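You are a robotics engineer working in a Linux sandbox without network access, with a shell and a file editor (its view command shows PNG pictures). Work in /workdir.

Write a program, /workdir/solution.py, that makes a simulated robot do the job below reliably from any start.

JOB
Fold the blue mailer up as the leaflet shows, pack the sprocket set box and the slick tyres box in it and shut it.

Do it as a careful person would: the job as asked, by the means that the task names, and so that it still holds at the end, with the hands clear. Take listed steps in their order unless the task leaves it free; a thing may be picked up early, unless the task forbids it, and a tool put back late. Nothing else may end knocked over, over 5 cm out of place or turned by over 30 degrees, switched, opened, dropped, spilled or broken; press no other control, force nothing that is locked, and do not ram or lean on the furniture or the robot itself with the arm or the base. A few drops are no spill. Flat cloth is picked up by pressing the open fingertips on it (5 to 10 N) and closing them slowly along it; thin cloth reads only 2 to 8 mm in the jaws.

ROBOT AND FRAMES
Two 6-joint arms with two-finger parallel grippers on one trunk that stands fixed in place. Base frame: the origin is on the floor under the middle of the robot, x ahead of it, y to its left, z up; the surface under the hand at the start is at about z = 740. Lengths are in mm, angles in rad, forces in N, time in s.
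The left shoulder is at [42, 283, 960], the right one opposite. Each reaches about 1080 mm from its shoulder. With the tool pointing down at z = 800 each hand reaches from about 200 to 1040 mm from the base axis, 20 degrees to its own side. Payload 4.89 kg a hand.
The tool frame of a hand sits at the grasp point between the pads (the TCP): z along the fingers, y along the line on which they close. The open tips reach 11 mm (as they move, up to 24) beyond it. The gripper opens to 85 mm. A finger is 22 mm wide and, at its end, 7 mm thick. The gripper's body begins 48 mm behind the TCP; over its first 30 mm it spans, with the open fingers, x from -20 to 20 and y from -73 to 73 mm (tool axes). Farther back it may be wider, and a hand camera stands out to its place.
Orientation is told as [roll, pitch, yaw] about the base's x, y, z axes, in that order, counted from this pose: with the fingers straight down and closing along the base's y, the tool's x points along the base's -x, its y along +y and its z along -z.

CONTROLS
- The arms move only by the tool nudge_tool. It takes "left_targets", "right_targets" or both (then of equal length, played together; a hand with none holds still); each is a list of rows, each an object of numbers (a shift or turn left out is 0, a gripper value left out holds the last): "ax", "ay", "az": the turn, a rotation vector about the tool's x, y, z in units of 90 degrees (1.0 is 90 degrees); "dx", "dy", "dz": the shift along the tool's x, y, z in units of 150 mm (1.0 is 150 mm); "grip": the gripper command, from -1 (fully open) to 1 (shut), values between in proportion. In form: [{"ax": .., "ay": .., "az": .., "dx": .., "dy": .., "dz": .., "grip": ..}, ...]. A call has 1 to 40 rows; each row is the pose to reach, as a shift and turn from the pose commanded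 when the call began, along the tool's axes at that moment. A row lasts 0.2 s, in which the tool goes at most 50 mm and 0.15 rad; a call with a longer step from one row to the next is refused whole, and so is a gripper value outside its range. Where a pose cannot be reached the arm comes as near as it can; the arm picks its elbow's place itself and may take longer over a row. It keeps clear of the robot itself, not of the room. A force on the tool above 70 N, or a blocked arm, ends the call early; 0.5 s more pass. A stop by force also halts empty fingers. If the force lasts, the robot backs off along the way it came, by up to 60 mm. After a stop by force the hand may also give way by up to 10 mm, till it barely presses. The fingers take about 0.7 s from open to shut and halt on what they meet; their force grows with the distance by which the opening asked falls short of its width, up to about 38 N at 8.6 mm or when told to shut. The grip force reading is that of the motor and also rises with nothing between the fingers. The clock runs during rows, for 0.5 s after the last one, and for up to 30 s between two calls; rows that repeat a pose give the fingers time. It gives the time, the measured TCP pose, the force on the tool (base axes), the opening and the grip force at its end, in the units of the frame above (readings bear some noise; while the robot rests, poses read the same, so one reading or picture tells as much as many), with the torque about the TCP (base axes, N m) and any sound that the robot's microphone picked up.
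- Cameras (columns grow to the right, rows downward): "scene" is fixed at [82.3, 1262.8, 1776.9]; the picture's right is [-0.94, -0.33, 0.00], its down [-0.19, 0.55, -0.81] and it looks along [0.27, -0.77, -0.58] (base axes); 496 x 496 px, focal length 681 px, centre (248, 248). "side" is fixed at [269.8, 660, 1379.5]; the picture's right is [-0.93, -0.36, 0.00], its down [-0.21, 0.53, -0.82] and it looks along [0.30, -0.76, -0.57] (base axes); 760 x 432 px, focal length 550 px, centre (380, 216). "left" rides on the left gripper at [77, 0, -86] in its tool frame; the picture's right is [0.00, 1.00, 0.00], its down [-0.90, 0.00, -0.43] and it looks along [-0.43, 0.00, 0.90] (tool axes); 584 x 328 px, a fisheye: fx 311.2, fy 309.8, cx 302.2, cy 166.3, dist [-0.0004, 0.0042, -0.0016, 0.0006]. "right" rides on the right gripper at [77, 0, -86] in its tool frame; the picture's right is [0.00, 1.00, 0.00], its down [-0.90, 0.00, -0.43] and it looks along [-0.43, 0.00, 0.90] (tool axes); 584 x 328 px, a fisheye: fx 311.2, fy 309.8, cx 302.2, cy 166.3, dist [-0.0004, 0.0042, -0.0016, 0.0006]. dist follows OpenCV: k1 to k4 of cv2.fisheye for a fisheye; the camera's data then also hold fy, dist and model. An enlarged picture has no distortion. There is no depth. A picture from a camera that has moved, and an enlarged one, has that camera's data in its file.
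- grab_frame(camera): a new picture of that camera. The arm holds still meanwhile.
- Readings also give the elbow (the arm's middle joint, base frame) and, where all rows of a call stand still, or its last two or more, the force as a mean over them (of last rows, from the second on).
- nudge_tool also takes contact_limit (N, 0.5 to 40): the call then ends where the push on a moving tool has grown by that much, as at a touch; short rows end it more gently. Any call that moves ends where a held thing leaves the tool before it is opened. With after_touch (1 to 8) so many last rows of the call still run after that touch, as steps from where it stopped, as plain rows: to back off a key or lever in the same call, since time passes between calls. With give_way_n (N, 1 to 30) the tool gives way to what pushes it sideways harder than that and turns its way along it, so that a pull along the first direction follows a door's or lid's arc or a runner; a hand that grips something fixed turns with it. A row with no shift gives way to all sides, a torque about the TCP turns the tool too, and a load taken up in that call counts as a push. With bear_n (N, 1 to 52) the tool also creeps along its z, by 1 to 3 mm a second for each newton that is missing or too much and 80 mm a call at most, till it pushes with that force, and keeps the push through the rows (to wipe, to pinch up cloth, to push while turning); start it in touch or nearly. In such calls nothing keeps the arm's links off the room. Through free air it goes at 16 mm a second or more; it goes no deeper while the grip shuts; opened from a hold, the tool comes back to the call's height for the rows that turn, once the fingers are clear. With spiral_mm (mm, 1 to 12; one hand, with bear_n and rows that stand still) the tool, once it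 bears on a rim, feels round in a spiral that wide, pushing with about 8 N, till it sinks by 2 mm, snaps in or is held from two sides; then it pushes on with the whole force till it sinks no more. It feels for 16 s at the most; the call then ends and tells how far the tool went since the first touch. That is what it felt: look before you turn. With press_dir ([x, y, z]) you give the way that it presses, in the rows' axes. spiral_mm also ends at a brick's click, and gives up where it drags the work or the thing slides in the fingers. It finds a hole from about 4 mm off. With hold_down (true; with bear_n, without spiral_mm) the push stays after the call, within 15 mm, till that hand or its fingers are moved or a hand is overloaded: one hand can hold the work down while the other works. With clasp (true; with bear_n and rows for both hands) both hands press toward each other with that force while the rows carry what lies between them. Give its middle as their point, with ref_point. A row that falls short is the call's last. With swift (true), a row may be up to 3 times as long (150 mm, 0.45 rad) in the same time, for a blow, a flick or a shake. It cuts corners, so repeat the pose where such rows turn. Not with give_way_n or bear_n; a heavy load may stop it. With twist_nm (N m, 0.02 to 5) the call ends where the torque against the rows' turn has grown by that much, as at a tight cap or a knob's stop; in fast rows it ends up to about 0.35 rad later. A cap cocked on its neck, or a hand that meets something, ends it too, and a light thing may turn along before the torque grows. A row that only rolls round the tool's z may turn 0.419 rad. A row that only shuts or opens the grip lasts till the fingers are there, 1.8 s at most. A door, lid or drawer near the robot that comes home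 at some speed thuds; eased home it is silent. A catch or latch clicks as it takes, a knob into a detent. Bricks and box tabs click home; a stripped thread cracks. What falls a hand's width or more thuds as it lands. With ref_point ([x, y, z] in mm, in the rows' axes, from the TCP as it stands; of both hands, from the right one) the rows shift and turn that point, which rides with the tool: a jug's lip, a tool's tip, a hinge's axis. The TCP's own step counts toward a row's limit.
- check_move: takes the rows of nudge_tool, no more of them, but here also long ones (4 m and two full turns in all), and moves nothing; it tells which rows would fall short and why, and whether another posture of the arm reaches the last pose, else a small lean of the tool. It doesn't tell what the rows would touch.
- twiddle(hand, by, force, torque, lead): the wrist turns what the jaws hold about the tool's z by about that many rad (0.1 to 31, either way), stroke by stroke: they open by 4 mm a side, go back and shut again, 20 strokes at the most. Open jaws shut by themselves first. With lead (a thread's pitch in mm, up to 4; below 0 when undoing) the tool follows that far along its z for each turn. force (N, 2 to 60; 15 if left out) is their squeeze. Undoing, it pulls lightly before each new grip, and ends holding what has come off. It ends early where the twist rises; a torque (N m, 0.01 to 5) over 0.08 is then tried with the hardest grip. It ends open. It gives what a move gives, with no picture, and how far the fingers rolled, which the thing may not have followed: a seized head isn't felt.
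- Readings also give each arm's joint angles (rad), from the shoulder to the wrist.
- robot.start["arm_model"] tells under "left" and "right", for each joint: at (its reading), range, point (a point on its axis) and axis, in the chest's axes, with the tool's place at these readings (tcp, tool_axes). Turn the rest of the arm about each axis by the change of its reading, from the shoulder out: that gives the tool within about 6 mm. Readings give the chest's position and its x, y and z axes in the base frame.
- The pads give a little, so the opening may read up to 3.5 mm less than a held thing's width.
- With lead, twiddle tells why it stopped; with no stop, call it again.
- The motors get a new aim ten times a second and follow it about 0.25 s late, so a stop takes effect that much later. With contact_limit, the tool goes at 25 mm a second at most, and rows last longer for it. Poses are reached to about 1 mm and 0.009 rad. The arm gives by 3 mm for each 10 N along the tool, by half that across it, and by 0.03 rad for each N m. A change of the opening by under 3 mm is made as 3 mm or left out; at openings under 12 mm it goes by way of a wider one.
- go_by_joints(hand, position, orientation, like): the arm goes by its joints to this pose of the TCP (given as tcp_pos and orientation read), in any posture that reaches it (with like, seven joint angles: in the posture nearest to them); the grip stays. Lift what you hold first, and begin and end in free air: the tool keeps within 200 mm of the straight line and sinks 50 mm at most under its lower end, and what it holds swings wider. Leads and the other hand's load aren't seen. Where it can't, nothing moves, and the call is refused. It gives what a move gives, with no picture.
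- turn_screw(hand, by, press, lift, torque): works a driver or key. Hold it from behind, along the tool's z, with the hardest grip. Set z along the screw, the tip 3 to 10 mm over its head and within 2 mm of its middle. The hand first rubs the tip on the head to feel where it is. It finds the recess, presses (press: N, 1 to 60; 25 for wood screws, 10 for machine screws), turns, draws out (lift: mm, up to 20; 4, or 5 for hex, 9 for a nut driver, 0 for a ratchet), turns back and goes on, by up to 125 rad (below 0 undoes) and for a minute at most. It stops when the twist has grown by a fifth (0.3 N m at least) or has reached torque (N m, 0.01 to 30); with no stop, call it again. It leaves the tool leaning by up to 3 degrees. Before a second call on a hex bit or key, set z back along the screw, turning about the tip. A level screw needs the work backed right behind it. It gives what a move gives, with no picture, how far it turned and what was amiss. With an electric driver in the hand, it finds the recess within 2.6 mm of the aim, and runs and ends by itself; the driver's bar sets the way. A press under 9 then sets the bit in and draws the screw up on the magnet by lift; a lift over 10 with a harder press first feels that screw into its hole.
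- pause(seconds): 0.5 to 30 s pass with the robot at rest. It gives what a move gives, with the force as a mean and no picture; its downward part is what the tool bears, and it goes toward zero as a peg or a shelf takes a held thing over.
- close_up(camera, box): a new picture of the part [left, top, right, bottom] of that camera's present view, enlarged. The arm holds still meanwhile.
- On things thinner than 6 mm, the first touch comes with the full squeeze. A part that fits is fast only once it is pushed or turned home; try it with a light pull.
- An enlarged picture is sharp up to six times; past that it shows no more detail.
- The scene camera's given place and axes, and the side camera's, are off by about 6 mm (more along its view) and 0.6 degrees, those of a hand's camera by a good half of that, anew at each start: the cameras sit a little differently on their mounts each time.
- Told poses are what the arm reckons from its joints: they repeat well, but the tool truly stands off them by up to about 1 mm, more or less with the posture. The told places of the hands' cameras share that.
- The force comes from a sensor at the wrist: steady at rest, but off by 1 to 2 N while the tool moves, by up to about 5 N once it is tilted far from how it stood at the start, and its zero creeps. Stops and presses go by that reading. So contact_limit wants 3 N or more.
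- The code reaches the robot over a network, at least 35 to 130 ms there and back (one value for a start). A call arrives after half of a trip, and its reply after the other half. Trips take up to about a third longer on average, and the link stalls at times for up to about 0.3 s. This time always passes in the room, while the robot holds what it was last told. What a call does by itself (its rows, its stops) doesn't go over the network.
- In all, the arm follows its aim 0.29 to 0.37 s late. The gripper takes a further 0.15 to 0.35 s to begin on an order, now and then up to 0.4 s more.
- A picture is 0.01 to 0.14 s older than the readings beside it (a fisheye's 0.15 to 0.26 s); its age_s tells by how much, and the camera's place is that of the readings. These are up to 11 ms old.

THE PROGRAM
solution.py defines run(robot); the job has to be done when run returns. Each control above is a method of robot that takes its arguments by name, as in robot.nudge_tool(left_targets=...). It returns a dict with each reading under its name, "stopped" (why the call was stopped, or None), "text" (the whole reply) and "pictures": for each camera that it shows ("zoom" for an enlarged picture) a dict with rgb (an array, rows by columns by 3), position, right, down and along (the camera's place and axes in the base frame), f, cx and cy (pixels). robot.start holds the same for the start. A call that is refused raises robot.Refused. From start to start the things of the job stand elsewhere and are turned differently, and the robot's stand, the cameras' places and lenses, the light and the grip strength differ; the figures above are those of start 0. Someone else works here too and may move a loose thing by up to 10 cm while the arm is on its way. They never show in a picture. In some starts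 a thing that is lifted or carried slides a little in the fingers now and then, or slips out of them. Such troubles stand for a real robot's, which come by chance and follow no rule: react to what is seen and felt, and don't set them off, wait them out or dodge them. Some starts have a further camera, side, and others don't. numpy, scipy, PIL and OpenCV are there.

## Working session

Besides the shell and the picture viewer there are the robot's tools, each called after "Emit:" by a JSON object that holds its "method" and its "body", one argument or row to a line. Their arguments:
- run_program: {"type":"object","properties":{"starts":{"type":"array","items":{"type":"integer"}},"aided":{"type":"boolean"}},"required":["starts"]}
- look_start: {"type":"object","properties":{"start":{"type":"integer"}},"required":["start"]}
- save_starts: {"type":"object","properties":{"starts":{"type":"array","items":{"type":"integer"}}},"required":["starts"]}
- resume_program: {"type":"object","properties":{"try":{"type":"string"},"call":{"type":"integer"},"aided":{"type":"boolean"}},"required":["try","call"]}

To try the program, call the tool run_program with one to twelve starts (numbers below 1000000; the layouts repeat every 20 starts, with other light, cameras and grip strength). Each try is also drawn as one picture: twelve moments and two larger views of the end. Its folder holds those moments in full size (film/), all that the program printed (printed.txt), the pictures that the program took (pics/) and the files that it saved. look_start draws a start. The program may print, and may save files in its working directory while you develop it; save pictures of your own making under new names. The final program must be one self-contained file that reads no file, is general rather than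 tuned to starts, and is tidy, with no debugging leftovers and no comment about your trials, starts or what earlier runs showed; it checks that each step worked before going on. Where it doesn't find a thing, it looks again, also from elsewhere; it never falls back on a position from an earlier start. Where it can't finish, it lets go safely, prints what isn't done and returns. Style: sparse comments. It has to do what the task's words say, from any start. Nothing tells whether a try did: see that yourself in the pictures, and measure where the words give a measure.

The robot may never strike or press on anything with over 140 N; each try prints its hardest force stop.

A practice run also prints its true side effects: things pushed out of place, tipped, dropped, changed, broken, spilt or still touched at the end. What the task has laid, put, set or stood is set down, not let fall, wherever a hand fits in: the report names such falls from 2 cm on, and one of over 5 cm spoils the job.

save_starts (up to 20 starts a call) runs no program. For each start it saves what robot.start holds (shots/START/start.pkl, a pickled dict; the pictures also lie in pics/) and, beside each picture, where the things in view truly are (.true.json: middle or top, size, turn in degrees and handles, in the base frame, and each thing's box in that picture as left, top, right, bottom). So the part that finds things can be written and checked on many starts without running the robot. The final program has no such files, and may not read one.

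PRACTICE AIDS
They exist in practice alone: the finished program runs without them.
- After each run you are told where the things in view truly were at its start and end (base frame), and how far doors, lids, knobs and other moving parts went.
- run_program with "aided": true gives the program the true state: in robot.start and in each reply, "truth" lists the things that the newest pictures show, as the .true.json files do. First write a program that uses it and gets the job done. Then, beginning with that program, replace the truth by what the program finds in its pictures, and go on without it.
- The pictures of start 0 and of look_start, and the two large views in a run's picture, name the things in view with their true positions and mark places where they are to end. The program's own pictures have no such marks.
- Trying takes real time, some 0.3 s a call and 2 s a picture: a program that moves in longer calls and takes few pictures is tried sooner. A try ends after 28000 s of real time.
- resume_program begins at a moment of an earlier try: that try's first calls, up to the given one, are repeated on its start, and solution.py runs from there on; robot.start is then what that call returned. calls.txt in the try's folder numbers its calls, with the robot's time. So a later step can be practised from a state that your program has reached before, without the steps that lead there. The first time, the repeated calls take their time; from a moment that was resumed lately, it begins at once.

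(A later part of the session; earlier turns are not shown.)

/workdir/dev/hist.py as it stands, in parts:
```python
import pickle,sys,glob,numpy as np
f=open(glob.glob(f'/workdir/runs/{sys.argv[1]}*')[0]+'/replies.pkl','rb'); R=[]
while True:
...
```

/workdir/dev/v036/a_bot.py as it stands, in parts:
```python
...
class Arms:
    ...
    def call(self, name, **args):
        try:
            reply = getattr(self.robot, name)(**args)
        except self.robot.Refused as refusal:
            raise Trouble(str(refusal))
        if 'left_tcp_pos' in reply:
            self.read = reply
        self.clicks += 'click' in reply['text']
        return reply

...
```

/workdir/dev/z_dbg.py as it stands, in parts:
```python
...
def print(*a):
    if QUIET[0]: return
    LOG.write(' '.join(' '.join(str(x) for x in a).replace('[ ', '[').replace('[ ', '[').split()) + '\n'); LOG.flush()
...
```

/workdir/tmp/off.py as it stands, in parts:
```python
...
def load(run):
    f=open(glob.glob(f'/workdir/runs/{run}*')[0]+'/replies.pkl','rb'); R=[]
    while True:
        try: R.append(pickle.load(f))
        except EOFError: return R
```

Emit:
{"method": "run_program", "body": {
  "starts": [22,35,31,16,24,21],
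  "aided": true
}}

```text
start 22: the program ran to its end; ended at 545 s after 248 calls; force stops 0; side effects: none; picture: runs/037_start22/film.png
truly, at the start (base frame, mm): blue mailer middle [433.0, -8.0, 741.0], turned -147.0 degrees; sprocket set box middle [471.0, 252.0, 749.0], turned 11.0 degrees; blue mailer inside top [435.0, -11.0, 743.0], turned -147.0 degrees; slick tyres box middle [507.0, -419.0, 749.0], turned 58.0 degrees; blue mailer left inner wall middle [588.0, 91.0, 741.0], turned to -0.0 degrees (shut 90.0, open 0.0); blue mailer left wall top middle [559.0, 73.0, 741.0], turned to -0.0 degrees (shut 90.0, open 0.0); blue mailer tuck flap middle [563.0, -212.0, 741.0], turned to -0.0 degrees (shut 90.0, open 0.0); blue mailer left outer wall middle [530.0, 54.0, 741.0], turned to -0.0 degrees (shut 90.0, open 0.0); blue mailer left front ear middle [475.0, 116.0, 741.0], turned to -0.0 degrees (shut 90.0, open 0.0); mailer leaflet middle [864.0, -1.0, 873.0], turned -108.0 degrees; blue mailer left back ear middle [563.0, -22.0, 741.0], turned to 0.0 degrees (shut 90.0, open 0.0); blue mailer lid middle [521.0, -147.0, 741.0], turned to -0.0 degrees (shut 90.0, open 0.0); blue mailer left lid wing middle [601.0, -96.0, 741.0], turned to 0.0 degrees (shut 90.0, open 0.0); blue mailer right lid wing middle [441.0, -198.0, 741.0], turned to 0.0 degrees (shut 90.0, open 0.0); blue mailer front wall middle [388.0, 62.0, 741.0], turned to 0.0 degrees (shut 90.0, open 0.0); blue mailer back wall middle [478.0, -78.0, 741.0], turned to -0.0 degrees (shut 90.0, open 0.0)
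truly, at the end (base frame, mm): blue mailer middle [406.0, -15.0, 741.0], turned -92.0 degrees; sprocket set box middle [409.0, -50.0, 752.0], turned 0.0 degrees; blue mailer inside top [410.0, -15.0, 743.0], turned -92.0 degrees; slick tyres box middle [407.0, 20.0, 752.0], turned -1.0 degrees; blue mailer left wall top middle [408.0, 65.0, 804.0], turned to 93.6 degrees (shut 90.0, open 0.0); blue mailer right wall top middle [403.0, -95.0, 804.0], turned to 93.6 degrees (shut 90.0, open 0.0); blue mailer left outer wall middle [408.0, 69.0, 773.0], turned to 89.6 degrees (shut 90.0, open 0.0); blue mailer left back ear middle [436.0, 64.0, 771.0], turned to 90.0 degrees (shut 90.0, open 0.0); blue mailer right back ear middle [431.0, -96.0, 771.0], turned to 89.5 degrees (shut 90.0, open 0.0); blue mailer left lid wing middle [409.0, 56.0, 779.0], turned to 92.6 degrees (shut 90.0, open 0.0); blue mailer right outer wall middle [403.0, -98.0, 773.0], turned to 89.6 degrees (shut 90.0, open 0.0); blue mailer right lid wing middle [405.0, -86.0, 779.0], turned to 93.1 degrees (shut 90.0, open 0.0); blue mailer left inner wall middle [408.0, 61.0, 773.0], turned to 85.8 degrees (shut 90.0, open 0.0); blue mailer right inner wall middle [403.0, -91.0, 773.0], turned to 85.8 degrees (shut 90.0, open 0.0); blue mailer left front ear middle [379.0, 66.0, 772.0], turned to 89.7 degrees (shut 90.0, open 0.0); blue mailer right front ear middle [374.0, -94.0, 772.0], turned to 89.4 degrees (shut 90.0, open 0.0)
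truly, parts that move: blue mailer left inner wall turns from 90 (shut) to 0 (open) degrees: -0 at the start, -0 to 104.3 on the way, 85.8 at the end; blue mailer left wall top turns from 90 (shut) to 0 (open) degrees: -0 at the start, -1.2 to 97.8 on the way, 93.6 at the end; blue mailer tuck flap turns from 90 (shut) to 0 (open) degrees: -0 at the start, -0 to 126.2 on the way, 88.2 at the end; blue mailer left outer wall turns from 90 (shut) to 0 (open) degrees: -0 at the start, -0.2 to 90.4 on the way, 89.6 at the end; blue mailer left front ear turns from 90 (shut) to 0 (open) degrees: -0 at the start, -38.3 to 157.5 on the way, 89.7 at the end; blue mailer left back ear turns from 90 (shut) to 0 (open) degrees: 0 at the start, -19.6 to 162.5 on the way, 90 at the end; blue mailer lid turns from 90 (shut) to 0 (open) degrees: -0 at the start, -5.4 to 91.4 on the way, 91.4 at the end; blue mailer left lid wing turns from 90 (shut) to 0 (open) degrees: 0 at the start, 0 to 159.6 on the way, 92.6 at the end

start 35: the program ran to its end; ended at 225 s after 113 calls; force stops 0; side effects: none; picture: runs/037_start35/film.png
truly, at the start (base frame, mm): blue mailer middle [438.0, 1.0, 741.0], turned 146.0 degrees; sprocket set box middle [528.0, 299.0, 749.0], turned 174.0 degrees; blue mailer inside top [436.0, -3.0, 743.0], turned 146.0 degrees; slick tyres box middle [517.0, -342.0, 749.0], turned 87.0 degrees; blue mailer left inner wall middle [590.0, -102.0, 741.0], turned to -0.0 degrees (shut 90.0, open 0.0); blue mailer left wall top middle [562.0, -83.0, 741.0], turned to -0.0 degrees (shut 90.0, open 0.0); blue mailer left back ear middle [478.0, -124.0, 741.0], turned to 0.0 degrees (shut 90.0, open 0.0); blue mailer left outer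 wall middle [533.0, -64.0, 741.0], turned to -0.0 degrees (shut 90.0, open 0.0); blue mailer left lid wing middle [425.0, -189.0, 741.0], turned to 0.0 degrees (shut 90.0, open 0.0); blue mailer front wall middle [484.0, 69.0, 741.0], turned to 0.0 degrees (shut 90.0, open 0.0); blue mailer right front ear middle [399.0, 125.0, 741.0], turned to -0.0 degrees (shut 90.0, open 0.0); blue mailer left front ear middle [569.0, 11.0, 741.0], turned to -0.0 degrees (shut 90.0, open 0.0); blue mailer back wall middle [392.0, -68.0, 741.0], turned to -0.0 degrees (shut 90.0, open 0.0); blue mailer lid middle [346.0, -136.0, 741.0], turned to -0.0 degrees (shut 90.0, open 0.0); blue mailer right outer wall middle [343.0, 65.0, 741.0], turned to -0.0 degrees (shut 90.0, open 0.0); blue mailer right wall top middle [314.0, 84.0, 741.0], turned to -0.0 degrees (shut 90.0, open 0.0)
truly, at the end (base frame, mm): blue mailer middle [407.0, 5.0, 741.0], turned -92.0 degrees; sprocket set box middle [528.0, 299.0, 749.0], turned 174.0 degrees; blue mailer inside top [411.0, 5.0, 743.0], turned -92.0 degrees; slick tyres box middle [517.0, -342.0, 749.0], turned 87.0 degrees; blue mailer right lid wing middle [506.0, -93.0, 843.0], turned to 1.4 degrees (shut 90.0, open 0.0); blue mailer left lid wing middle [511.0, 97.0, 842.0], turned to 0.0 degrees (shut 90.0, open 0.0); blue mailer tuck flap middle [549.0, 1.0, 909.0], turned to 0.0 degrees (shut 90.0, open 0.0); blue mailer right back ear middle [447.0, -75.0, 778.0], turned to 91.3 degrees (shut 90.0, open 0.0); blue mailer lid middle [509.0, 2.0, 843.0], turned to -9.0 degrees (shut 90.0, open 0.0); blue mailer left back ear middle [473.0, 106.0, 769.0], turned to -0.8 degrees (shut 90.0, open 0.0); blue mailer right inner wall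 middle [403.0, -179.0, 742.0], turned to -0.0 degrees (shut 90.0, open 0.0); blue mailer left inner wall middle [412.0, 189.0, 742.0], turned to 0.5 degrees (shut 90.0, open 0.0); blue mailer right wall top middle [403.0, -145.0, 742.0], turned to -0.0 degrees (shut 90.0, open 0.0); blue mailer right front ear middle [376.0, -74.0, 772.0], turned to 90.4 degrees (shut 90.0, open 0.0); blue mailer left wall top middle [412.0, 155.0, 742.0], turned to -0.3 degrees (shut 90.0, open 0.0); blue mailer right outer wall middle [404.0, -110.0, 742.0], turned to 0.0 degrees (shut 90.0, open 0.0)
truly, parts that move: blue mailer left inner wall turns from 90 (shut) to 0 (open) degrees: -0 at the start, -0 to 1.4 on the way, 0.5 at the end; blue mailer left wall top turns from 90 (shut) to 0 (open) degrees: -0 at the start, -1.2 to -0 on the way, -0.3 at the end; blue mailer left back ear turns from 90 (shut) to 0 (open) degrees: 0 at the start, -5.7 to 0 on the way, -0.8 at the end; blue mailer left outer wall turns from 90 (shut) to 0 (open) degrees: -0 at the start, -0 to 0.2 on the way, 0.1 at the end; blue mailer left lid wing turns from 90 (shut) to 0 (open) degrees: 0 at the start, 0 to 0 on the way, 0 at the end; blue mailer front wall turns from 90 (shut) to 0 (open) degrees: 0 at the start, 0 to 152.7 on the way, 89 at the end; blue mailer right front ear turns from 90 (shut) to 0 (open) degrees: -0 at the start, -50.3 to 156.6 on the way, 90.4 at the end; blue mailer left front ear turns from 90 (shut) to 0 (open) degrees: -0 at the start, -50.3 to -0 on the way, -24.7 at the end

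start 31: the program ran to its end; ended at 524 s after 241 calls; force stops 0; side effects: none; picture: runs/037_start31/film.png
truly, at the start (base frame, mm): blue mailer middle [461.0, 38.0, 741.0], turned 175.0 degrees; sprocket set box middle [449.0, 312.0, 749.0], turned -26.0 degrees; blue mailer inside top [461.0, 34.0, 743.0], turned 175.0 degrees; slick tyres box middle [523.0, -304.0, 749.0], turned 178.0 degrees; blue mailer left lid wing middle [540.0, -135.0, 741.0], turned to 0.0 degrees (shut 90.0, open 0.0); blue mailer left front ear middle [571.0, 109.0, 741.0], turned to -0.0 degrees (shut 90.0, open 0.0); mailer leaflet middle [840.0, -20.0, 873.0], turned -90.0 degrees; blue mailer front wall middle [469.0, 120.0, 741.0], turned to 0.0 degrees (shut 90.0, open 0.0); blue mailer tuck flap middle [438.0, -203.0, 741.0], turned to -0.0 degrees (shut 90.0, open 0.0); blue mailer left wall top middle [610.0, 24.0, 741.0], turned to -0.0 degrees (shut 90.0, open 0.0); blue mailer left inner wall middle [644.0, 20.0, 741.0], turned to -0.0 degrees (shut 90.0, open 0.0); blue mailer left back ear middle [555.0, -53.0, 741.0], turned to 0.0 degrees (shut 90.0, open 0.0); blue mailer left outer wall middle [576.0, 27.0, 741.0], turned to -0.0 degrees (shut 90.0, open 0.0); blue mailer lid middle [445.0, -126.0, 741.0], turned to -0.0 degrees (shut 90.0, open 0.0); orange club t-shirt middle [615.0, -634.0, 773.0], its own corners (two of the hem, then the upper outer ends) [[549.0, -637.0, 741.0], [605.0, -639.0, 741.0], [643.0, -733.0, 741.0], [557.0, -556.0, 746.0]], the middle of its top edge [697.0, -640.0, 742.0], 20% lying open; blue mailer right front ear middle [367.0, 129.0, 741.0], turned to -0.0 degrees (shut 90.0, open 0.0)
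truly, at the end (base frame, mm): blue mailer middle [401.0, -30.0, 741.0], turned -88.0 degrees; sprocket set box middle [407.0, -39.0, 752.0], turned -1.0 degrees; blue mailer inside top [405.0, -30.0, 743.0], turned -88.0 degrees; slick tyres box middle [404.0, 9.0, 752.0], turned 179.0 degrees; blue mailer right inner wall middle [403.0, -133.0, 805.0], turned to 54.8 degrees (shut 90.0, open 0.0); blue mailer right wall top middle [404.0, -160.0, 787.0], turned to 54.8 degrees (shut 90.0, open 0.0); blue mailer left wall top middle [398.0, 50.0, 804.0], turned to 93.3 degrees (shut 90.0, open 0.0); blue mailer right outer wall middle [403.0, -137.0, 762.0], turned to 41.3 degrees (shut 90.0, open 0.0); blue mailer right back ear middle [431.0, -110.0, 771.0], turned to 88.6 degrees (shut 90.0, open 0.0); blue mailer right lid wing middle [404.0, -100.0, 779.0], turned to 93.5 degrees (shut 90.0, open 0.0); blue mailer left back ear middle [427.0, 51.0, 771.0], turned to 89.5 degrees (shut 90.0, open 0.0); blue mailer left outer wall middle [398.0, 54.0, 773.0], turned to 89.6 degrees (shut 90.0, open 0.0); blue mailer left lid wing middle [400.0, 41.0, 779.0], turned to 92.8 degrees (shut 90.0, open 0.0); blue mailer left inner wall middle [399.0, 46.0, 773.0], turned to 86.0 degrees (shut 90.0, open 0.0); blue mailer right front ear middle [373.0, -111.0, 772.0], turned to 88.8 degrees (shut 90.0, open 0.0); blue mailer left front ear middle [369.0, 49.0, 772.0], turned to 89.6 degrees (shut 90.0, open 0.0)
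truly, parts that move: blue mailer left lid wing turns from 90 (shut) to 0 (open) degrees: 0 at the start, 0 to 160.6 on the way, 92.8 at the end; blue mailer left front ear turns from 90 (shut) to 0 (open) degrees: -0 at the start, -49.2 to 157.2 on the way, 89.6 at the end; blue mailer front wall turns from 90 (shut) to 0 (open) degrees: 0 at the start, 0 to 152.4 on the way, 88.9 at the end; blue mailer tuck flap turns from 90 (shut) to 0 (open) degrees: -0 at the start, -0 to 124 on the way, 88.2 at the end; blue mailer left wall top turns from 90 (shut) to 0 (open) degrees: -0 at the start, -1.4 to 97.3 on the way, 93.3 at the end; blue mailer left inner wall turns from 90 (shut) to 0 (open) degrees: -0 at the start, -0 to 103.9 on the way, 86 at the end; blue mailer left back ear turns from 90 (shut) to 0 (open) degrees: 0 at the start, -17.7 to 158.9 on the way, 89.5 at the end; blue mailer left outer wall turns from 90 (shut) to 0 (open) degrees: -0 at the start, -0.1 to 90.4 on the way, 89.6 at the end

start 16: the program ran to its end; ended at 646 s after 302 calls; force stops 0; side effects: none; picture: runs/037_start16/film.png
truly, at the start (base frame, mm): blue mailer middle [510.0, -154.0, 741.0], turned -76.0 degrees; sprocket set box middle [642.0, 159.0, 749.0], turned -155.0 degrees; blue mailer inside top [514.0, -153.0, 743.0], turned -76.0 degrees; slick tyres box middle [620.0, -434.0, 749.0], turned 158.0 degrees; blue mailer right inner wall middle [553.0, -333.0, 741.0], turned to -0.0 degrees (shut 90.0, open 0.0); blue mailer right wall top middle [545.0, -300.0, 741.0], turned to -0.0 degrees (shut 90.0, open 0.0); blue mailer right front ear middle [455.0, -273.0, 741.0], turned to -0.0 degrees (shut 90.0, open 0.0); blue mailer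 right outer wall middle [537.0, -266.0, 741.0], turned to -0.0 degrees (shut 90.0, open 0.0); blue mailer right back ear middle [613.0, -235.0, 741.0], turned to 0.0 degrees (shut 90.0, open 0.0); blue mailer front wall middle [430.0, -173.0, 741.0], turned to 0.0 degrees (shut 90.0, open 0.0); blue mailer left inner wall middle [467.0, 25.0, 741.0], turned to -0.0 degrees (shut 90.0, open 0.0); blue mailer left wall top middle [475.0, -8.0, 741.0], turned to -0.0 degrees (shut 90.0, open 0.0); blue mailer left back ear middle [565.0, -35.0, 741.0], turned to 0.0 degrees (shut 90.0, open 0.0); blue mailer left lid wing middle [648.0, -23.0, 741.0], turned to 0.0 degrees (shut 90.0, open 0.0); blue mailer left outer wall middle [483.0, -42.0, 741.0], turned to -0.0 degrees (shut 90.0, open 0.0); blue mailer right lid wing middle [692.0, -208.0, 741.0], turned to 0.0 degrees (shut 90.0, open 0.0)
truly, at the end (base frame, mm): blue mailer middle [502.0, -130.0, 741.0], turned -91.0 degrees; sprocket set box middle [505.0, -165.0, 752.0], turned -180.0 degrees; slick tyres box middle [504.0, -96.0, 752.0], turned 179.0 degrees; blue mailer left wall top middle [503.0, -50.0, 804.0], turned to 93.6 degrees (shut 90.0, open 0.0); blue mailer right wall top middle [501.0, -210.0, 804.0], turned to 93.2 degrees (shut 90.0, open 0.0); blue mailer left back ear middle [531.0, -50.0, 771.0], turned to 89.5 degrees (shut 90.0, open 0.0); blue mailer left outer wall middle [503.0, -46.0, 773.0], turned to 89.6 degrees (shut 90.0, open 0.0); blue mailer right outer wall middle [501.0, -213.0, 773.0], turned to 89.6 degrees (shut 90.0, open 0.0); blue mailer left lid wing middle [504.0, -60.0, 779.0], turned to 94.2 degrees (shut 90.0, open 0.0); blue mailer left inner wall middle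 [503.0, -53.0, 773.0], turned to 85.7 degrees (shut 90.0, open 0.0); blue mailer right inner wall middle [501.0, -206.0, 773.0], turned to 86.1 degrees (shut 90.0, open 0.0); blue mailer left front ear middle [473.0, -49.0, 772.0], turned to 89.4 degrees (shut 90.0, open 0.0); blue mailer right front ear middle [472.0, -210.0, 772.0], turned to 89.7 degrees (shut 90.0, open 0.0); blue mailer lid middle [502.0, -130.0, 802.0], turned to 91.4 degrees (shut 90.0, open 0.0); blue mailer back wall middle [553.0, -130.0, 773.0], turned to 91.2 degrees (shut 90.0, open 0.0); blue mailer tuck flap middle [453.0, -129.0, 772.0], turned to 88.2 degrees (shut 90.0, open 0.0)
truly, parts that move: blue mailer right inner wall turns from 90 (shut) to 0 (open) degrees: -0 at the start, -0 to 109.9 on the way, 86.1 at the end; blue mailer right wall top turns from 90 (shut) to 0 (open) degrees: -0 at the start, -1.6 to 97.8 on the way, 93.2 at the end; blue mailer right front ear turns from 90 (shut) to 0 (open) degrees: -0 at the start, -49.4 to 156.8 on the way, 89.7 at the end; blue mailer right outer wall turns from 90 (shut) to 0 (open) degrees: -0 at the start, -0.1 to 90.4 on the way, 89.6 at the end; blue mailer right back ear turns from 90 (shut) to 0 (open) degrees: 0 at the start, -19.9 to 163.5 on the way, 90 at the end; blue mailer front wall turns from 90 (shut) to 0 (open) degrees: 0 at the start, 0 to 152.4 on the way, 89.2 at the end; blue mailer left inner wall turns from 90 (shut) to 0 (open) degrees: -0 at the start, -0 to 108.1 on the way, 85.7 at the end; blue mailer left wall top turns from 90 (shut) to 0 (open) degrees: -0 at the start, -0 to 98.1 on the way, 93.6 at the end

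start 24: the program ran to its end; ended at 553 s after 258 calls; force stops 0; side effects: none; picture: runs/037_start24/film.png
truly, at the start (base frame, mm): blue mailer middle [547.0, -3.0, 741.0], turned -89.0 degrees; sprocket set box middle [643.0, 288.0, 749.0], turned 131.0 degrees; blue mailer inside top [551.0, -3.0, 743.0], turned -89.0 degrees; slick tyres box middle [682.0, -243.0, 749.0], turned -27.0 degrees; blue mailer right inner wall middle [550.0, -187.0, 741.0], turned to -0.0 degrees (shut 90.0, open 0.0); blue mailer right wall top middle [549.0, -153.0, 741.0], turned to -0.0 degrees (shut 90.0, open 0.0); blue mailer right outer wall middle [549.0, -118.0, 741.0], turned to -0.0 degrees (shut 90.0, open 0.0); blue mailer right front ear middle [467.0, -107.0, 741.0], turned to -0.0 degrees (shut 90.0, open 0.0); blue mailer right back ear middle [630.0, -104.0, 741.0], turned to 0.0 degrees (shut 90.0, open 0.0); blue mailer front wall middle [464.0, -4.0, 741.0], turned to 0.0 degrees (shut 90.0, open 0.0); blue mailer right lid wing middle [713.0, -95.0, 741.0], turned to 0.0 degrees (shut 90.0, open 0.0); blue mailer back wall middle [630.0, -2.0, 741.0], turned to -0.0 degrees (shut 90.0, open 0.0); blue mailer left inner wall middle [544.0, 181.0, 741.0], turned to -0.0 degrees (shut 90.0, open 0.0); blue mailer left wall top middle [545.0, 147.0, 741.0], turned to -0.0 degrees (shut 90.0, open 0.0); blue mailer left back ear middle [627.0, 101.0, 741.0], turned to 0.0 degrees (shut 90.0, open 0.0); blue mailer left outer wall middle [545.0, 112.0, 741.0], turned to -0.0 degrees (shut 90.0, open 0.0)
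truly, at the end (base frame, mm): blue mailer middle [528.0, 20.0, 741.0], turned -90.0 degrees; sprocket set box middle [532.0, -16.0, 752.0], turned -179.0 degrees; blue mailer inside top [532.0, 20.0, 743.0], turned -90.0 degrees; slick tyres box middle [533.0, 53.0, 752.0], turned 0.0 degrees; blue mailer left wall top middle [528.0, 100.0, 804.0], turned to 93.3 degrees (shut 90.0, open 0.0); blue mailer right wall top middle [527.0, -60.0, 804.0], turned to 93.9 degrees (shut 90.0, open 0.0); blue mailer left back ear middle [557.0, 100.0, 771.0], turned to 89.5 degrees (shut 90.0, open 0.0); blue mailer left outer wall middle [528.0, 104.0, 773.0], turned to 89.6 degrees (shut 90.0, open 0.0); blue mailer left lid wing middle [530.0, 91.0, 779.0], turned to 92.7 degrees (shut 90.0, open 0.0); blue mailer right back ear middle [555.0, -60.0, 771.0], turned to 89.5 degrees (shut 90.0, open 0.0); blue mailer right outer wall middle [527.0, -63.0, 773.0], turned to 89.6 degrees (shut 90.0, open 0.0); blue mailer right lid wing middle [529.0, -50.0, 779.0], turned to 94.3 degrees (shut 90.0, open 0.0); blue mailer left inner wall middle [528.0, 97.0, 773.0], turned to 86.1 degrees (shut 90.0, open 0.0); blue mailer right inner wall middle [527.0, -56.0, 773.0], turned to 85.5 degrees (shut 90.0, open 0.0); blue mailer left front ear middle [499.0, 101.0, 772.0], turned to 89.4 degrees (shut 90.0, open 0.0); blue mailer right front ear middle [498.0, -60.0, 772.0], turned to 89.5 degrees (shut 90.0, open 0.0)
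truly, parts that move: blue mailer right inner wall turns from 90 (shut) to 0 (open) degrees: -0 at the start, -0 to 107.9 on the way, 85.5 at the end; blue mailer right wall top turns from 90 (shut) to 0 (open) degrees: -0 at the start, -1.3 to 97.9 on the way, 93.9 at the end; blue mailer right outer wall turns from 90 (shut) to 0 (open) degrees: -0 at the start, -0.1 to 90.5 on the way, 89.6 at the end; blue mailer right front ear turns from 90 (shut) to 0 (open) degrees: -0 at the start, -45.7 to 159.1 on the way, 89.5 at the end; blue mailer right back ear turns from 90 (shut) to 0 (open) degrees: 0 at the start, -21.6 to 160.1 on the way, 89.5 at the end; blue mailer front wall turns from 90 (shut) to 0 (open) degrees: 0 at the start, 0 to 151.4 on the way, 89.2 at the end; blue mailer right lid wing turns from 90 (shut) to 0 (open) degrees: 0 at the start, -0.7 to 162.4 on the way, 94.3 at the end; blue mailer back wall turns from 90 (shut) to 0 (open) degrees: -0 at the start, -0 to 145.9 on the way, 89.4 at the end

start 21: the program ran to its end; ended at 551 s after 246 calls; force stops 0; side effects: none; picture: runs/037_start21/film.png
truly, at the start (base frame, mm): blue mailer middle [550.0, -61.0, 741.0], turned -54.0 degrees; sprocket set box middle [548.0, 304.0, 749.0], turned 30.0 degrees; blue mailer inside top [553.0, -59.0, 743.0], turned -54.0 degrees; slick tyres box middle [570.0, -358.0, 749.0], turned -126.0 degrees; blue mailer left lid wing middle [627.0, 113.0, 741.0], turned to 0.0 degrees (shut 90.0, open 0.0); blue mailer right inner wall middle [658.0, -209.0, 741.0], turned to -0.0 degrees (shut 90.0, open 0.0); blue mailer right wall top middle [638.0, -182.0, 741.0], turned to -0.0 degrees (shut 90.0, open 0.0);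 blue mailer left back ear middle [555.0, 70.0, 741.0], turned to 0.0 degrees (shut 90.0, open 0.0); blue mailer right front ear middle [544.0, -192.0, 741.0], turned to -0.0 degrees (shut 90.0, open 0.0); blue mailer right outer wall middle [618.0, -154.0, 741.0], turned to -0.0 degrees (shut 90.0, open 0.0); blue mailer left inner wall middle [442.0, 88.0, 741.0], turned to -0.0 degrees (shut 90.0, open 0.0); blue mailer left wall top middle [462.0, 60.0, 741.0], turned to -0.0 degrees (shut 90.0, open 0.0); blue mailer left outer wall middle [482.0, 32.0, 741.0], turned to -0.0 degrees (shut 90.0, open 0.0); blue mailer right back ear middle [676.0, -96.0, 741.0], turned to 0.0 degrees (shut 90.0, open 0.0); blue mailer lid middle [683.0, 36.0, 741.0], turned to -0.0 degrees (shut 90.0, open 0.0); blue mailer tuck flap middle [745.0, 82.0, 741.0], turned to -0.0 degrees (shut 90.0, open 0.0)
truly, at the end (base frame, mm): blue mailer middle [507.0, -49.0, 741.0], turned -88.0 degrees; sprocket set box middle [512.0, -84.0, 752.0], turned 5.0 degrees; blue mailer inside top [511.0, -49.0, 743.0], turned -88.0 degrees; slick tyres box middle [506.0, -16.0, 752.0], turned -179.0 degrees; blue mailer right wall top middle [509.0, -129.0, 804.0], turned to 93.2 degrees (shut 90.0, open 0.0); blue mailer left wall top middle [505.0, 31.0, 804.0], turned to 93.4 degrees (shut 90.0, open 0.0); blue mailer right back ear middle [538.0, -128.0, 771.0], turned to 89.9 degrees (shut 90.0, open 0.0); blue mailer right outer wall middle [510.0, -133.0, 773.0], turned to 89.6 degrees (shut 90.0, open 0.0); blue mailer left back ear middle [533.0, 32.0, 771.0], turned to 89.5 degrees (shut 90.0, open 0.0); blue mailer right lid wing middle [511.0, -120.0, 779.0], turned to 92.9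 degrees (shut 90.0, open 0.0); blue mailer left outer wall middle [505.0, 34.0, 773.0], turned to 89.6 degrees (shut 90.0, open 0.0); blue mailer left lid wing middle [507.0, 22.0, 779.0], turned to 92.8 degrees (shut 90.0, open 0.0); blue mailer right inner wall middle [509.0, -126.0, 773.0], turned to 86.1 degrees (shut 90.0, open 0.0); blue mailer left inner wall middle [505.0, 27.0, 773.0], turned to 85.9 degrees (shut 90.0, open 0.0); blue mailer right front ear middle [480.0, -130.0, 772.0], turned to 89.7 degrees (shut 90.0, open 0.0); blue mailer left front ear middle [476.0, 30.0, 772.0], turned to 89.4 degrees (shut 90.0, open 0.0)
truly, parts that move: blue mailer left lid wing turns from 90 (shut) to 0 (open) degrees: 0 at the start, -0.2 to 160.2 on the way, 92.8 at the end; blue mailer right inner wall turns from 90 (shut) to 0 (open) degrees: -0 at the start, -0 to 110.7 on the way, 86.1 at the end; blue mailer right wall top turns from 90 (shut) to 0 (open) degrees: -0 at the start, -1.3 to 97.9 on the way, 93.2 at the end; blue mailer left back ear turns from 90 (shut) to 0 (open) degrees: 0 at the start, -17.6 to 153.3 on the way, 89.5 at the end; blue mailer right front ear turns from 90 (shut) to 0 (open) degrees: -0 at the start, -42.9 to 158.6 on the way, 89.7 at the end; blue mailer right outer wall turns from 90 (shut) to 0 (open) degrees: -0 at the start, -0 to 90.5 on the way, 89.6 at the end; blue mailer left inner wall turns from 90 (shut) to 0 (open) degrees: -0 at the start, -0 to 108.3 on the way, 85.9 at the end; blue mailer left wall top turns from 90 (shut) to 0 (open) degrees: -0 at the start, -0 to 98.5 on the way, 93.4 at the end
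```

```bash
cd /workdir; for d in runs/037*; do echo $d; grep -c '^==' $d/log.txt; grep -E '^[A-Z].*:|not done|folded, packed|^!' $d/log.txt | grep -v -e click -e 'held thing' | cut -c1-150; done
```

```text
runs/037_start16
15
Folding the front wall: felt nothing under the fingers
Folding the front wall: felt nothing under the fingers
Folding the front wall: felt nothing under the fingers
The mailer is folded, packed and shut.
runs/037_start21
12
The mailer is folded, packed and shut.
runs/037_start22
12
The mailer is folded, packed and shut.
runs/037_start24
13
The mailer is folded, packed and shut.
runs/037_start31
12
Rolling the right side wall: the right hand does not hold the side wall as it should
The mailer is folded, packed and shut.
runs/037_start35
4
The job is not done: the mailer is not to be seen.
```

```bash
cd /workdir; sed -n '/Rolling the right/,/Packing the spr/p' runs/037_start31/log.txt | cut -c1-170; echo; sed -n '/== Folding the back/,$p' runs/037_start35/log.txt | cut -c1-170 | grep -v '^box\|box\['; echo; head -32 runs/037_start16/log.txt | cut -c1-170| grep -v '^box\|box\['; grep '^==' runs/037_start24/log.txt | cut -c1-60 | head -5
```

```text
== Rolling the right side wall #138 t310 M[1 0 1] 0 0
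see 0 68088 0.00 [400.2 -23.8 -88.7] err[1.2 1.2 -0.7] FW89/89 BW88/88 L-1/-1 TF0/0
astride #141 t316 L[-55.1 55.6 120.4] F[2 1 -2] g85.3 M[1 0 1] 0 0
lid #143 t321 L[-55.2 56.1 120.4] F[1 1 -2] g2.7 M[1 0 1] 0 0
tip #145 t325 L[-73.5 56.3 141.6] F[2 1 -3] g2.7 M[-1 1 32] 0 8
down #147 t329 L[-54.9 59.5 120.2] F[2 2 6] g3.2 R[196.1 0. 13.7] F[0 0 1] M[2 -1 3] 0 2 L-3 ROW11 RWT6 RIW5
a92 #148 t334 L[-54.9 59.2 120.1] F[2 1 6] g3.2 R[88. -0.5 108.5] F[0 1 0] M[2 -2 3] -1 2 ROW90
r45 #150 t338 R[82. 0.4 93.1] F[1 1 0] g60.8 M[1 -1 3] -1 2 RWT38 RIW13
r90 #151 t341 R[66. 0. 61.6] F[0 1 1] g60.8 M[1 -1 3] 0 1 RWT80 RIW11
down #152 t345 R[62.7 -0.1 28.8] F[0 1 2] g46.4 M[1 -1 2] 0 0 L-5 RWT100 RIW31
g14 #153 t348 R[75.9 0.6 19.6] F[-7 2 8] g21.3 M[1 0 1] -1 0 RFE89 RWT87 RIW78
shut #154 t349 R[77. 0.5 19.8] F[-7 1 7] g18.9 M[1 0 1] -1 0 RWT81 RIW87
Rolling the right side wall: the right hand does not hold the side wall as it should
see 0 100996 0.01 [-6534, -26840, -19030] [399.9 -22.8 -88.2] err[0.9 1.2 -0.2] FW89/89 BW87/89 L3/-2 TF-2/0
sprocket set box[0.28, 0.9, 0.02, 0.02, 0.35, 0.82, 0.02, 0.02] #161 t362 M[1 -1 1] 0 0 L-2 RWT72 RIW102
box [448.9 315.2 -27.5] err[-0.1 3.2 -1.5]
== Packing the sprocket set box #161 t362 M[1 -1 1] 0 0

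== Folding the back wall #42 t80 M[0 0 2] 0 0
see 0 85672 0.01 [415.1 -0.6 -90.5] err[0.1 -1.6 -0.5] FW89/89 BW-0/0 L1/-0 TF-0/-0
touch-0.2 #47 t90 M[0 0 2] 0 0
pinch #48 t92 L[-0. -51.4 3.1] F[0 1 1] g2.7 M[1 0 2] 0 0
touch-1.1 #51 t98 M[1 0 2] 0 0
tipped #53 t107 L[-0.2 6.6 95. ] F[-1 -3 -3] g3.3 R[58.5 89.5 9.5] F[2 -7 31] M[1 29 48] -1 63 FW54 BW63 ROW2
flat #57 t115 L[-0.6 -51. 3.5] F[0 1 0] g2.7 M[0 1 2] -1 0 FW90 BW28 ROW1
under #58 t118 R[57.1 216.5 78.2] F[2 0 -4] M[0 1 2] 0 0 BW32
touch-0.6 #63 t130 M[-2 -4 2] 0 0
held #64 t132 L[-140.3 0.6 1.6] F[6 -4 36] g79.5 M[-2 -4 2] 0 0
a52 #65 t134 R[59.8 166.1 121.7] F[1 1 -3] M[-2 -3 2] 0 0 BW48 L4
a64 #66 t136 R[67.2 110.4 86.7] F[6 9 10] M[-3 -6 1] -1 0 BW57
a76 #67 t137 R[73.4 93.8 87. ] F[24 19 31] M[-6 -12 1] -3 0 BW63 L-1
a90 #68 t138 L[-142.4 -0.9 0.4] F[-1 -10 36] g82.5 R[58.9 63.3 74.8] F[2 1 -2] M[-6 -11 2] -3 0 BW81 L-5
over #70 t146 L[-142.4 -0.9 0.4] F[0 -9 36] g82.5 R[47. 16. 34.1] F[3 3 3] M[-6 -11 1] -2 0 BW139 L-8 LBE-6 RBE-6
! 72 ['stopped in row 3 (left hand): the held thing left the tool; the commanded pose is now th
see 0 194143 0.05 [-82637, -119123, -106654] [407.8 5.8 -91.4] err[-0.2 0.8 -0.4] FW89/88 BW75/76 L-7/-9 TF8/0
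== Folding the right ears #76 t156 M[1 0 2] 0 0
see 0 99153 0.02 [408.6 5.5 -91.5] err[0.6 0.5 -0.5] FW89/88 BW75/76 L-8/-9 TF-1/0
touch-0.4 #81 t166 M[1 0 1] 0 0
pinch #82 t168 L[-19.9 -51.2 7.1] F[0 0 0] g2.7 M[1 0 2] -1 0 BW75
ear #85 t180 L[-20. -51.7 6.6] F[-1 0 6] g3.3 R[56.4 -26.9 33.1] F[2 1 0] M[1 0 1] -1 0 RFE157
ear #88 t194 L[-20.4 -51.4 6.6] F[1 0 4] g3.3 R[49.1 33.7 20.9] F[3 -1 -2] M[1 0 1] 0 0 BW68 RFE90 RBE158
see 2 158829 0.21 [-3024, -4843, -1500] [407.7 5.9 -91.8] err[0.7 0.9 0.2] FW89/89 BW65/68 L9/-9 TF7/0
see 1 168532 0.18 [-5730, -6415, -7929] [408.5 5.2 -91.4] err[1.5 0.2 0.6] FW88/89 BW65/68 L3/-9 TF11/0
see 0 70111 0.35 [-4560, -604, -3617] [407.5 6.4 -91.7] err[0.5 1.4 0.3] FW87/89 BW76/68 L1/-9 TF1/0
see 0 66373 0.36 [-6, -344, -392] [407.5 6.4 -91.8] err[0.5 1.4 0.2] FW87/89 BW78/68 L-0/-9 TF-3/0
see 0 153646 0.20 [-33426, -684, -22743] [408.6 5.3 -91.9] err[1.6 0.3 0.1] FW93/89 BW67/68 L-7/-9 TF9/0
see 0 152301 0.21 [-2100, -836, -11653] [407.6 4.9 -91.7] err[0.6 -0.1 0.3] FW89/89 BW66/68 L-7/-9 TF16/0
see 2 134405 0.35 [-2993, -4207, -779] [408.3 37.7 -90.8] err[1.3 32.7 1.2] FW89/89 BW72/68 L3/-9 TF3/0
see 1 198406 0.05 [-4437, -8936, -1450] [407.5 4.8 -91.8] err[0.5 -0.2 0.2] FW89/89 BW67/68 L-6/-9 TF6/0
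see 2 157278 0.22 [-4176, -6531, -1905] [408.2 5.3 -91.5] err[1.2 0.3 0.5] FW89/89 BW66/68 L8/-9 TF6/0
see 0 160248 0.21 [-2354, -1765, -3966] [408.1 5.2 -91.5] err[1.1 0.2 0.5] FW89/89 BW66/68 L7/-9 TF7/0
see 0 133368 0.36 [-4644, -4380, -7719] [402.9 -32.7 -86.9] err[-4.1 -37.7 5.1] FW93/89 BW70/68 L-2/-9 TF5/0
see 0 174097 0.15 [-8420, -1395, -7963] [408.1 13.8 -91.5] err[1.1 8.8 0.5] FW89/89 BW68/68 L1/-9 TF4/0
see 0 151969 0.24 [-2013, -790, -2905] [407.8 6.2 -91.8] err[0.8 1.2 0.2] FW89/89 BW68/68 L7/-9 TF5/0
see 0 159966 0.21 [-4518, -4044, -7583] [408.2 6.4 -92. ] err[1.2 1.4 0. ] FW89/89 BW66/68 L7/-9 TF7/0
The job is not done: the mailer is not to be seen.

see 0 185128 0.07 [508.2 -144.7 -79.1] err[-1.8 9.3 -3.1] FW-4/0 BW2/-0 L-3/-0 TF-2
see 0 196407 0.01 [510.1 -156.8 -76.5] err[0.1 -2.8 -0.5] FW-2/0 BW0/-0 L0/-0 TF0
see 0 0 0.00 [510.9 -153.8 -76.5] err[0.9 0.2 -0.5]
mounts[2.4 -0.3 -2.9 -0. 0.1 0. 0.7 2.3 -5.7 -0.3 0. 0. ] #9 t9 M[0 -1 1] 1 0
goal[490.9 -130. -90. ] #9 t9 M[0 -1 1] 1 0
== Folding the front wall #9 t9 M[0 -1 1] 1 0
see 0 82912 0.04 [510.7 -153.2 -76.5] err[0.7 0.8 -0.5] FW-0/0 BW-1/-0 L2/-0 TF0
touch-1.5 #15 t21 M[0 -1 1] -0 0
Folding the front wall: felt nothing under the fingers
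see 3 203486 0.00 [-22575, -7704, -583] [508.1 -148.4 -76.9] err[0.1 0.6 0.1] FW-0/0 BW-0/-0 L1/0 TF0
== Folding the front wall #25 t42 M[1 0 2] -0 0
see 0 81843 0.05 [508.8 -147.9 -77.1] err[0.8 1.1 -0.1] FW-1/0 BW-1/-0 L2/0 TF0
touch-1.7 #31 t50 M[1 0 1] -0 0
Folding the front wall: felt nothing under the fingers
see 3 203494 0.00 [-21791, -7256, -399] [505.3 -141.1 -77.2] err[0.3 0.9 -0.2] FW0/0 BW0/0 L0/0 TF-0
== Folding the front wall #41 t71 M[1 -1 2] 0 0
see 0 81332 0.05 [506.1 -141.3 -77.3] err[1.1 0.7 -0.3] FW-1/0 BW-1/0 L1/0 TF-0
touch-1.6 #47 t79 M[1 -1 1] 0 0
Folding the front wall: felt nothing under the fingers
see 3 203709 0.00 [-22513, -7228, -363] [502.6 -136. -77.5] err[0.6 -0. -0.5] FW0/0 BW0/-0 L0/0 TF-0
== Folding the front wall #57 t100 M[0 -1 2] 0 0
see 0 83419 0.03 [502.7 -136.1 -77.5] err[0.7 -0.1 -0.5] FW-0/0 BW-0/-0 L0/0 TF-0
touch-2.0 #63 t108 M[0 -1 1] 0 0
touch-0.1 #66 t112 M[0 -1 1] 0 0
bear #68 t116 L[51. -124.1 0.2] F[0 -12 0] R[62.7 29.7 6.5] F[-5 -3 34] M[0 1 1] -1 0
a48 #69 t123 L[52.1 -104.2 45.8] F[-2 -12 8] M[1 2 1] -1 0 FW46
over #72 t137 L[-18.9 -13.6 26.5] F[2 -1 9] R[62.8 31. 6.6] F[-6 -1 37] M[1 2 1] -1 0 FW152 LFE-49 RFE-49
see 0 177938 0.01 [-11311, -24878, -23205] [505.4 -136.1 -77.8] err[0.4 -0.1 0.2] FW88/89 BW-1/-0 L1/-0 TF0
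== Folding the front wall #6 t6 M[1 0 1] 0 0
== Turning the blank #27 t52 M[0 -1 2] -0 0 FW88 LFE-22 RFE-
== Folding the back wall #39 t76 M[0 0 2] 0 0
== Folding the left ears #73 t153 M[0 0 2] 0 0
== Folding the right ears #92 t203 M[1 -1 1] 0 0
```

```bash
cd /workdir; cat > dev/raw.py <<'E'
"""python3 dev/raw.py RUNGLOB a:b [KEYS] : readings of a run's calls"""
import pickle,sys,glob,numpy as np
d=glob.glob(f'/workdir/runs/{sys.argv[1]}*')[0]; f=open(d+'/replies.pkl','rb'); R=[]
while True:
    try: R.append(pickle.load(f))
    except EOFError: break
a,b=map(int,sys.argv[2].split(':')); ks=sys.argv[3].split(',') if len(sys.argv)>3 else []
ab=lambda k:''.join(w[0] for w in k.replace('blue mailer ','').split()).upper(); last=None
for n in range(a,min(b,len(R))):
    r=R[n]; T={ab(t['name']):t for t in r.get('truth',[]) or [] if 'now' in t}
    if ks:
        o=' '.join(f"{k}{T[k]['now']:.0f}" for k in ks if k in T)
        if o and o!=last: print(n,r.get('time_s'),o,end='; '); last=o
    elif 'left_tcp_pos' in r: print(n,r['time_s'],*[f"{h[0]}{r[h+'_tcp_pos']} F{r[h+'_ft_force']} g{r[h+'_finger_gap']}" for h in('left','right')],(r['stopped'] or '')[:70])
E
python3 dev/raw.py 037_start16 13:22; python3 dev/raw.py 037_start16 63:68; python3 dev/raw.py 037_start31 152:158;  python3 dev/raw.py 037_start31 152:242 ROW,RWT,RIW; echo; grep '^see' runs/037_start31/log.txt | tail -9 | cut -c1-50; sed -n 17,20p runs/037_start16/calls.txt | cut -c1-300
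```

```text
14 19.6 l[519.5, -70.2, 774.1] F[-1.9, -0.9, -1.2] g0.0 r[367.2, -134.9, 803.9] F[0.4, 0.5, 0.2] g0.0 
15 21.2 l[519.6, -69.6, 763.1] F[-1.3, -0.6, -1.6] g0.0 r[367.2, -134.9, 803.9] F[0.3, 0.2, 0.2] g0.0 stopped in row 4 (left hand): the force on the tool changed by as much
16 22.9 l[519.3, -69.2, 762.7] F[-5.8, -0.2, 35.4] g0.0 r[366.7, -134.9, 804.2] F[0.2, 0.5, 0.4] g0.0 
17 24.0 l[519.4, -69.2, 762.6] F[-5.5, -1.3, 36.1] g0.0 r[368.9, -134.1, 773.8] F[0.2, 0.7, 0.2] g0.0 
18 25.6 l[519.4, -69.2, 762.6] F[-5.6, -0.9, 35.8] g0.0 r[369.3, -134.4, 757.4] F[-0.4, 0.2, 0.4] g0.0 
19 27.9 l[519.4, -69.2, 762.6] F[-5.4, -0.9, 35.7] g0.0 r[368.7, -134.0, 759.5] F[0.9, 0.2, 0.5] g18.1 
20 32.4 l[519.5, -69.2, 762.6] F[-5.2, -0.9, 35.9] g0.0 r[369.2, -134.3, 1003.7] F[0.4, 1.0, -0.6] g18.1 
21 34.8 l[518.9, -68.8, 763.5] F[1.2, -3.6, 9.7] g17.8 r[369.5, -134.3, 1003.5] F[0.2, 1.0, -0.6] g18.1 
63 108.1 l[380.6, -216.1, 798.4] F[-0.9, -0.6, 0.7] g0.0 r[547.1, -207.6, 762.6] F[-2.2, 2.2, 1.6] g0.0 stopped in row 4 (right hand): the force on the tool changed by as muc
64 109.7 l[379.9, -215.9, 798.6] F[-1.1, -0.6, 0.6] g0.0 r[547.1, -207.9, 762.2] F[-9.4, 4.2, 36.9] g0.0 
65 110.8 l[382.9, -215.2, 773.7] F[-0.7, -0.3, 0.3] g0.0 r[547.2, -207.9, 762.2] F[-9.0, 4.1, 36.8] g0.0 
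66 112.3 l[383.1, -216.1, 764.0] F[-0.9, -1.5, 1.2] g0.0 r[547.2, -208.0, 762.2] F[-9.2, 3.9, 37.0] g0.0 stopped in row 4 (left hand): the force on the tool changed by as much
67 113.5 l[388.0, -214.1, 764.3] F[-0.7, -0.6, 0.7] g0.0 r[547.3, -208.0, 762.2] F[-9.1, 4.3, 36.8] g0.0 
152 345.1 l[457.6, 51.0, 875.1] F[0.3, -1.4, 6.2] g2.7 r[401.4, -86.7, 792.8] F[0.5, 0.2, 2.2] g46.4 
153 347.5 l[457.6, 51.0, 875.0] F[0.5, -2.1, 5.7] g2.7 r[402.5, -100.2, 783.6] F[1.5, 6.8, 7.5] g21.3 
154 349.0 l[457.6, 50.9, 875.0] F[0.4, -2.3, 5.7] g2.7 r[402.4, -101.4, 783.8] F[1.2, 6.6, 6.9] g18.9 
155 351.1 l[455.8, 53.7, 874.2] F[1.0, -2.1, -2.0] g20.8 r[402.9, -102.3, 783.8] F[1.5, 3.9, 7.8] g18.1 
156 353.6 l[460.3, 117.5, 994.1] F[1.1, -1.6, -1.8] g20.8 r[402.9, -102.5, 783.8] F[1.8, 3.4, 7.7] g17.6 
157 355.8 l[460.4, 117.4, 993.9] F[1.2, -1.7, -2.1] g20.8 r[402.6, -102.4, 785.5] F[1.3, 1.1, -0.3] g35.9 
152 345.1 ROW90 RWT100 RIW31; 153 347.5 ROW89 RWT87 RIW78; 154 349.0 ROW89 RWT81 RIW87; 155 351.1 ROW89 RWT80 RIW90; 156 353.6 ROW89 RWT79 RIW91; 157 355.8 ROW90 RWT72 RIW102; 163 367.8 ROW90 RWT72; 168 375.3 RIW102; 170 378.1 ROW90 RWT72 RIW102; 185 403.8 RWT72 RIW102; 186 407.9 ROW88 RWT71 RIW88; 187 409.9 ROW88 RIW86; 188 411.6 RIW56; 189 414.1 ROW52 RWT56 RIW56; 196 424.0 ROW51 RWT56 RIW56; 199 431.8 RIW56; 200 437.7 RWT56 RIW56; 202 441.1 ROW51 RWT56 RIW56; 211 463.5 RIW56; 216 473.1 RWT56 RIW56; 217 476.2 ROW52 RWT59 RIW58; 218 482.1 RWT57 RIW56; 219 483.4 RWT56 RIW56; 223 492.1 ROW43 RWT56 RIW56; 231 504.0 RIW56; 232 508.1 RIW55; 239 523.7 ROW41 RWT55 RIW55; 
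see 0 38431 0.02 [399.9 -24.1 -87.3] err[0.9 -0.1 
see 0 76781 0.09 [398.7 -27.5 -88.7] err[0.7 0.5 0
see 0 36231 0.11 [398.8 -28.4 -87.9] err[0.8 -0.4 
see 0 86882 0.07 [-21368, -1449, -32596] [401.6 -2
see 0 43773 0.08 [402.5 -26. -88.4] err[2.5 3. -0.
see 0 87292 0.09 [-2515] [401.8 -28.4 -88.1] err[0
see 0 43437 0.10 [402.8 -26.7 -88.6] err[1.8 2.3 -
see 0 55205 0.10 [-236, -25711, -32680, -35592] [4
see 0 55186 0.10 [-75, -25901, -33113, -35444] [40
17 24.0 s nudge_tool
18 25.6 s nudge_tool
19 27.9 s nudge_tool
20 32.4 s nudge_tool
```

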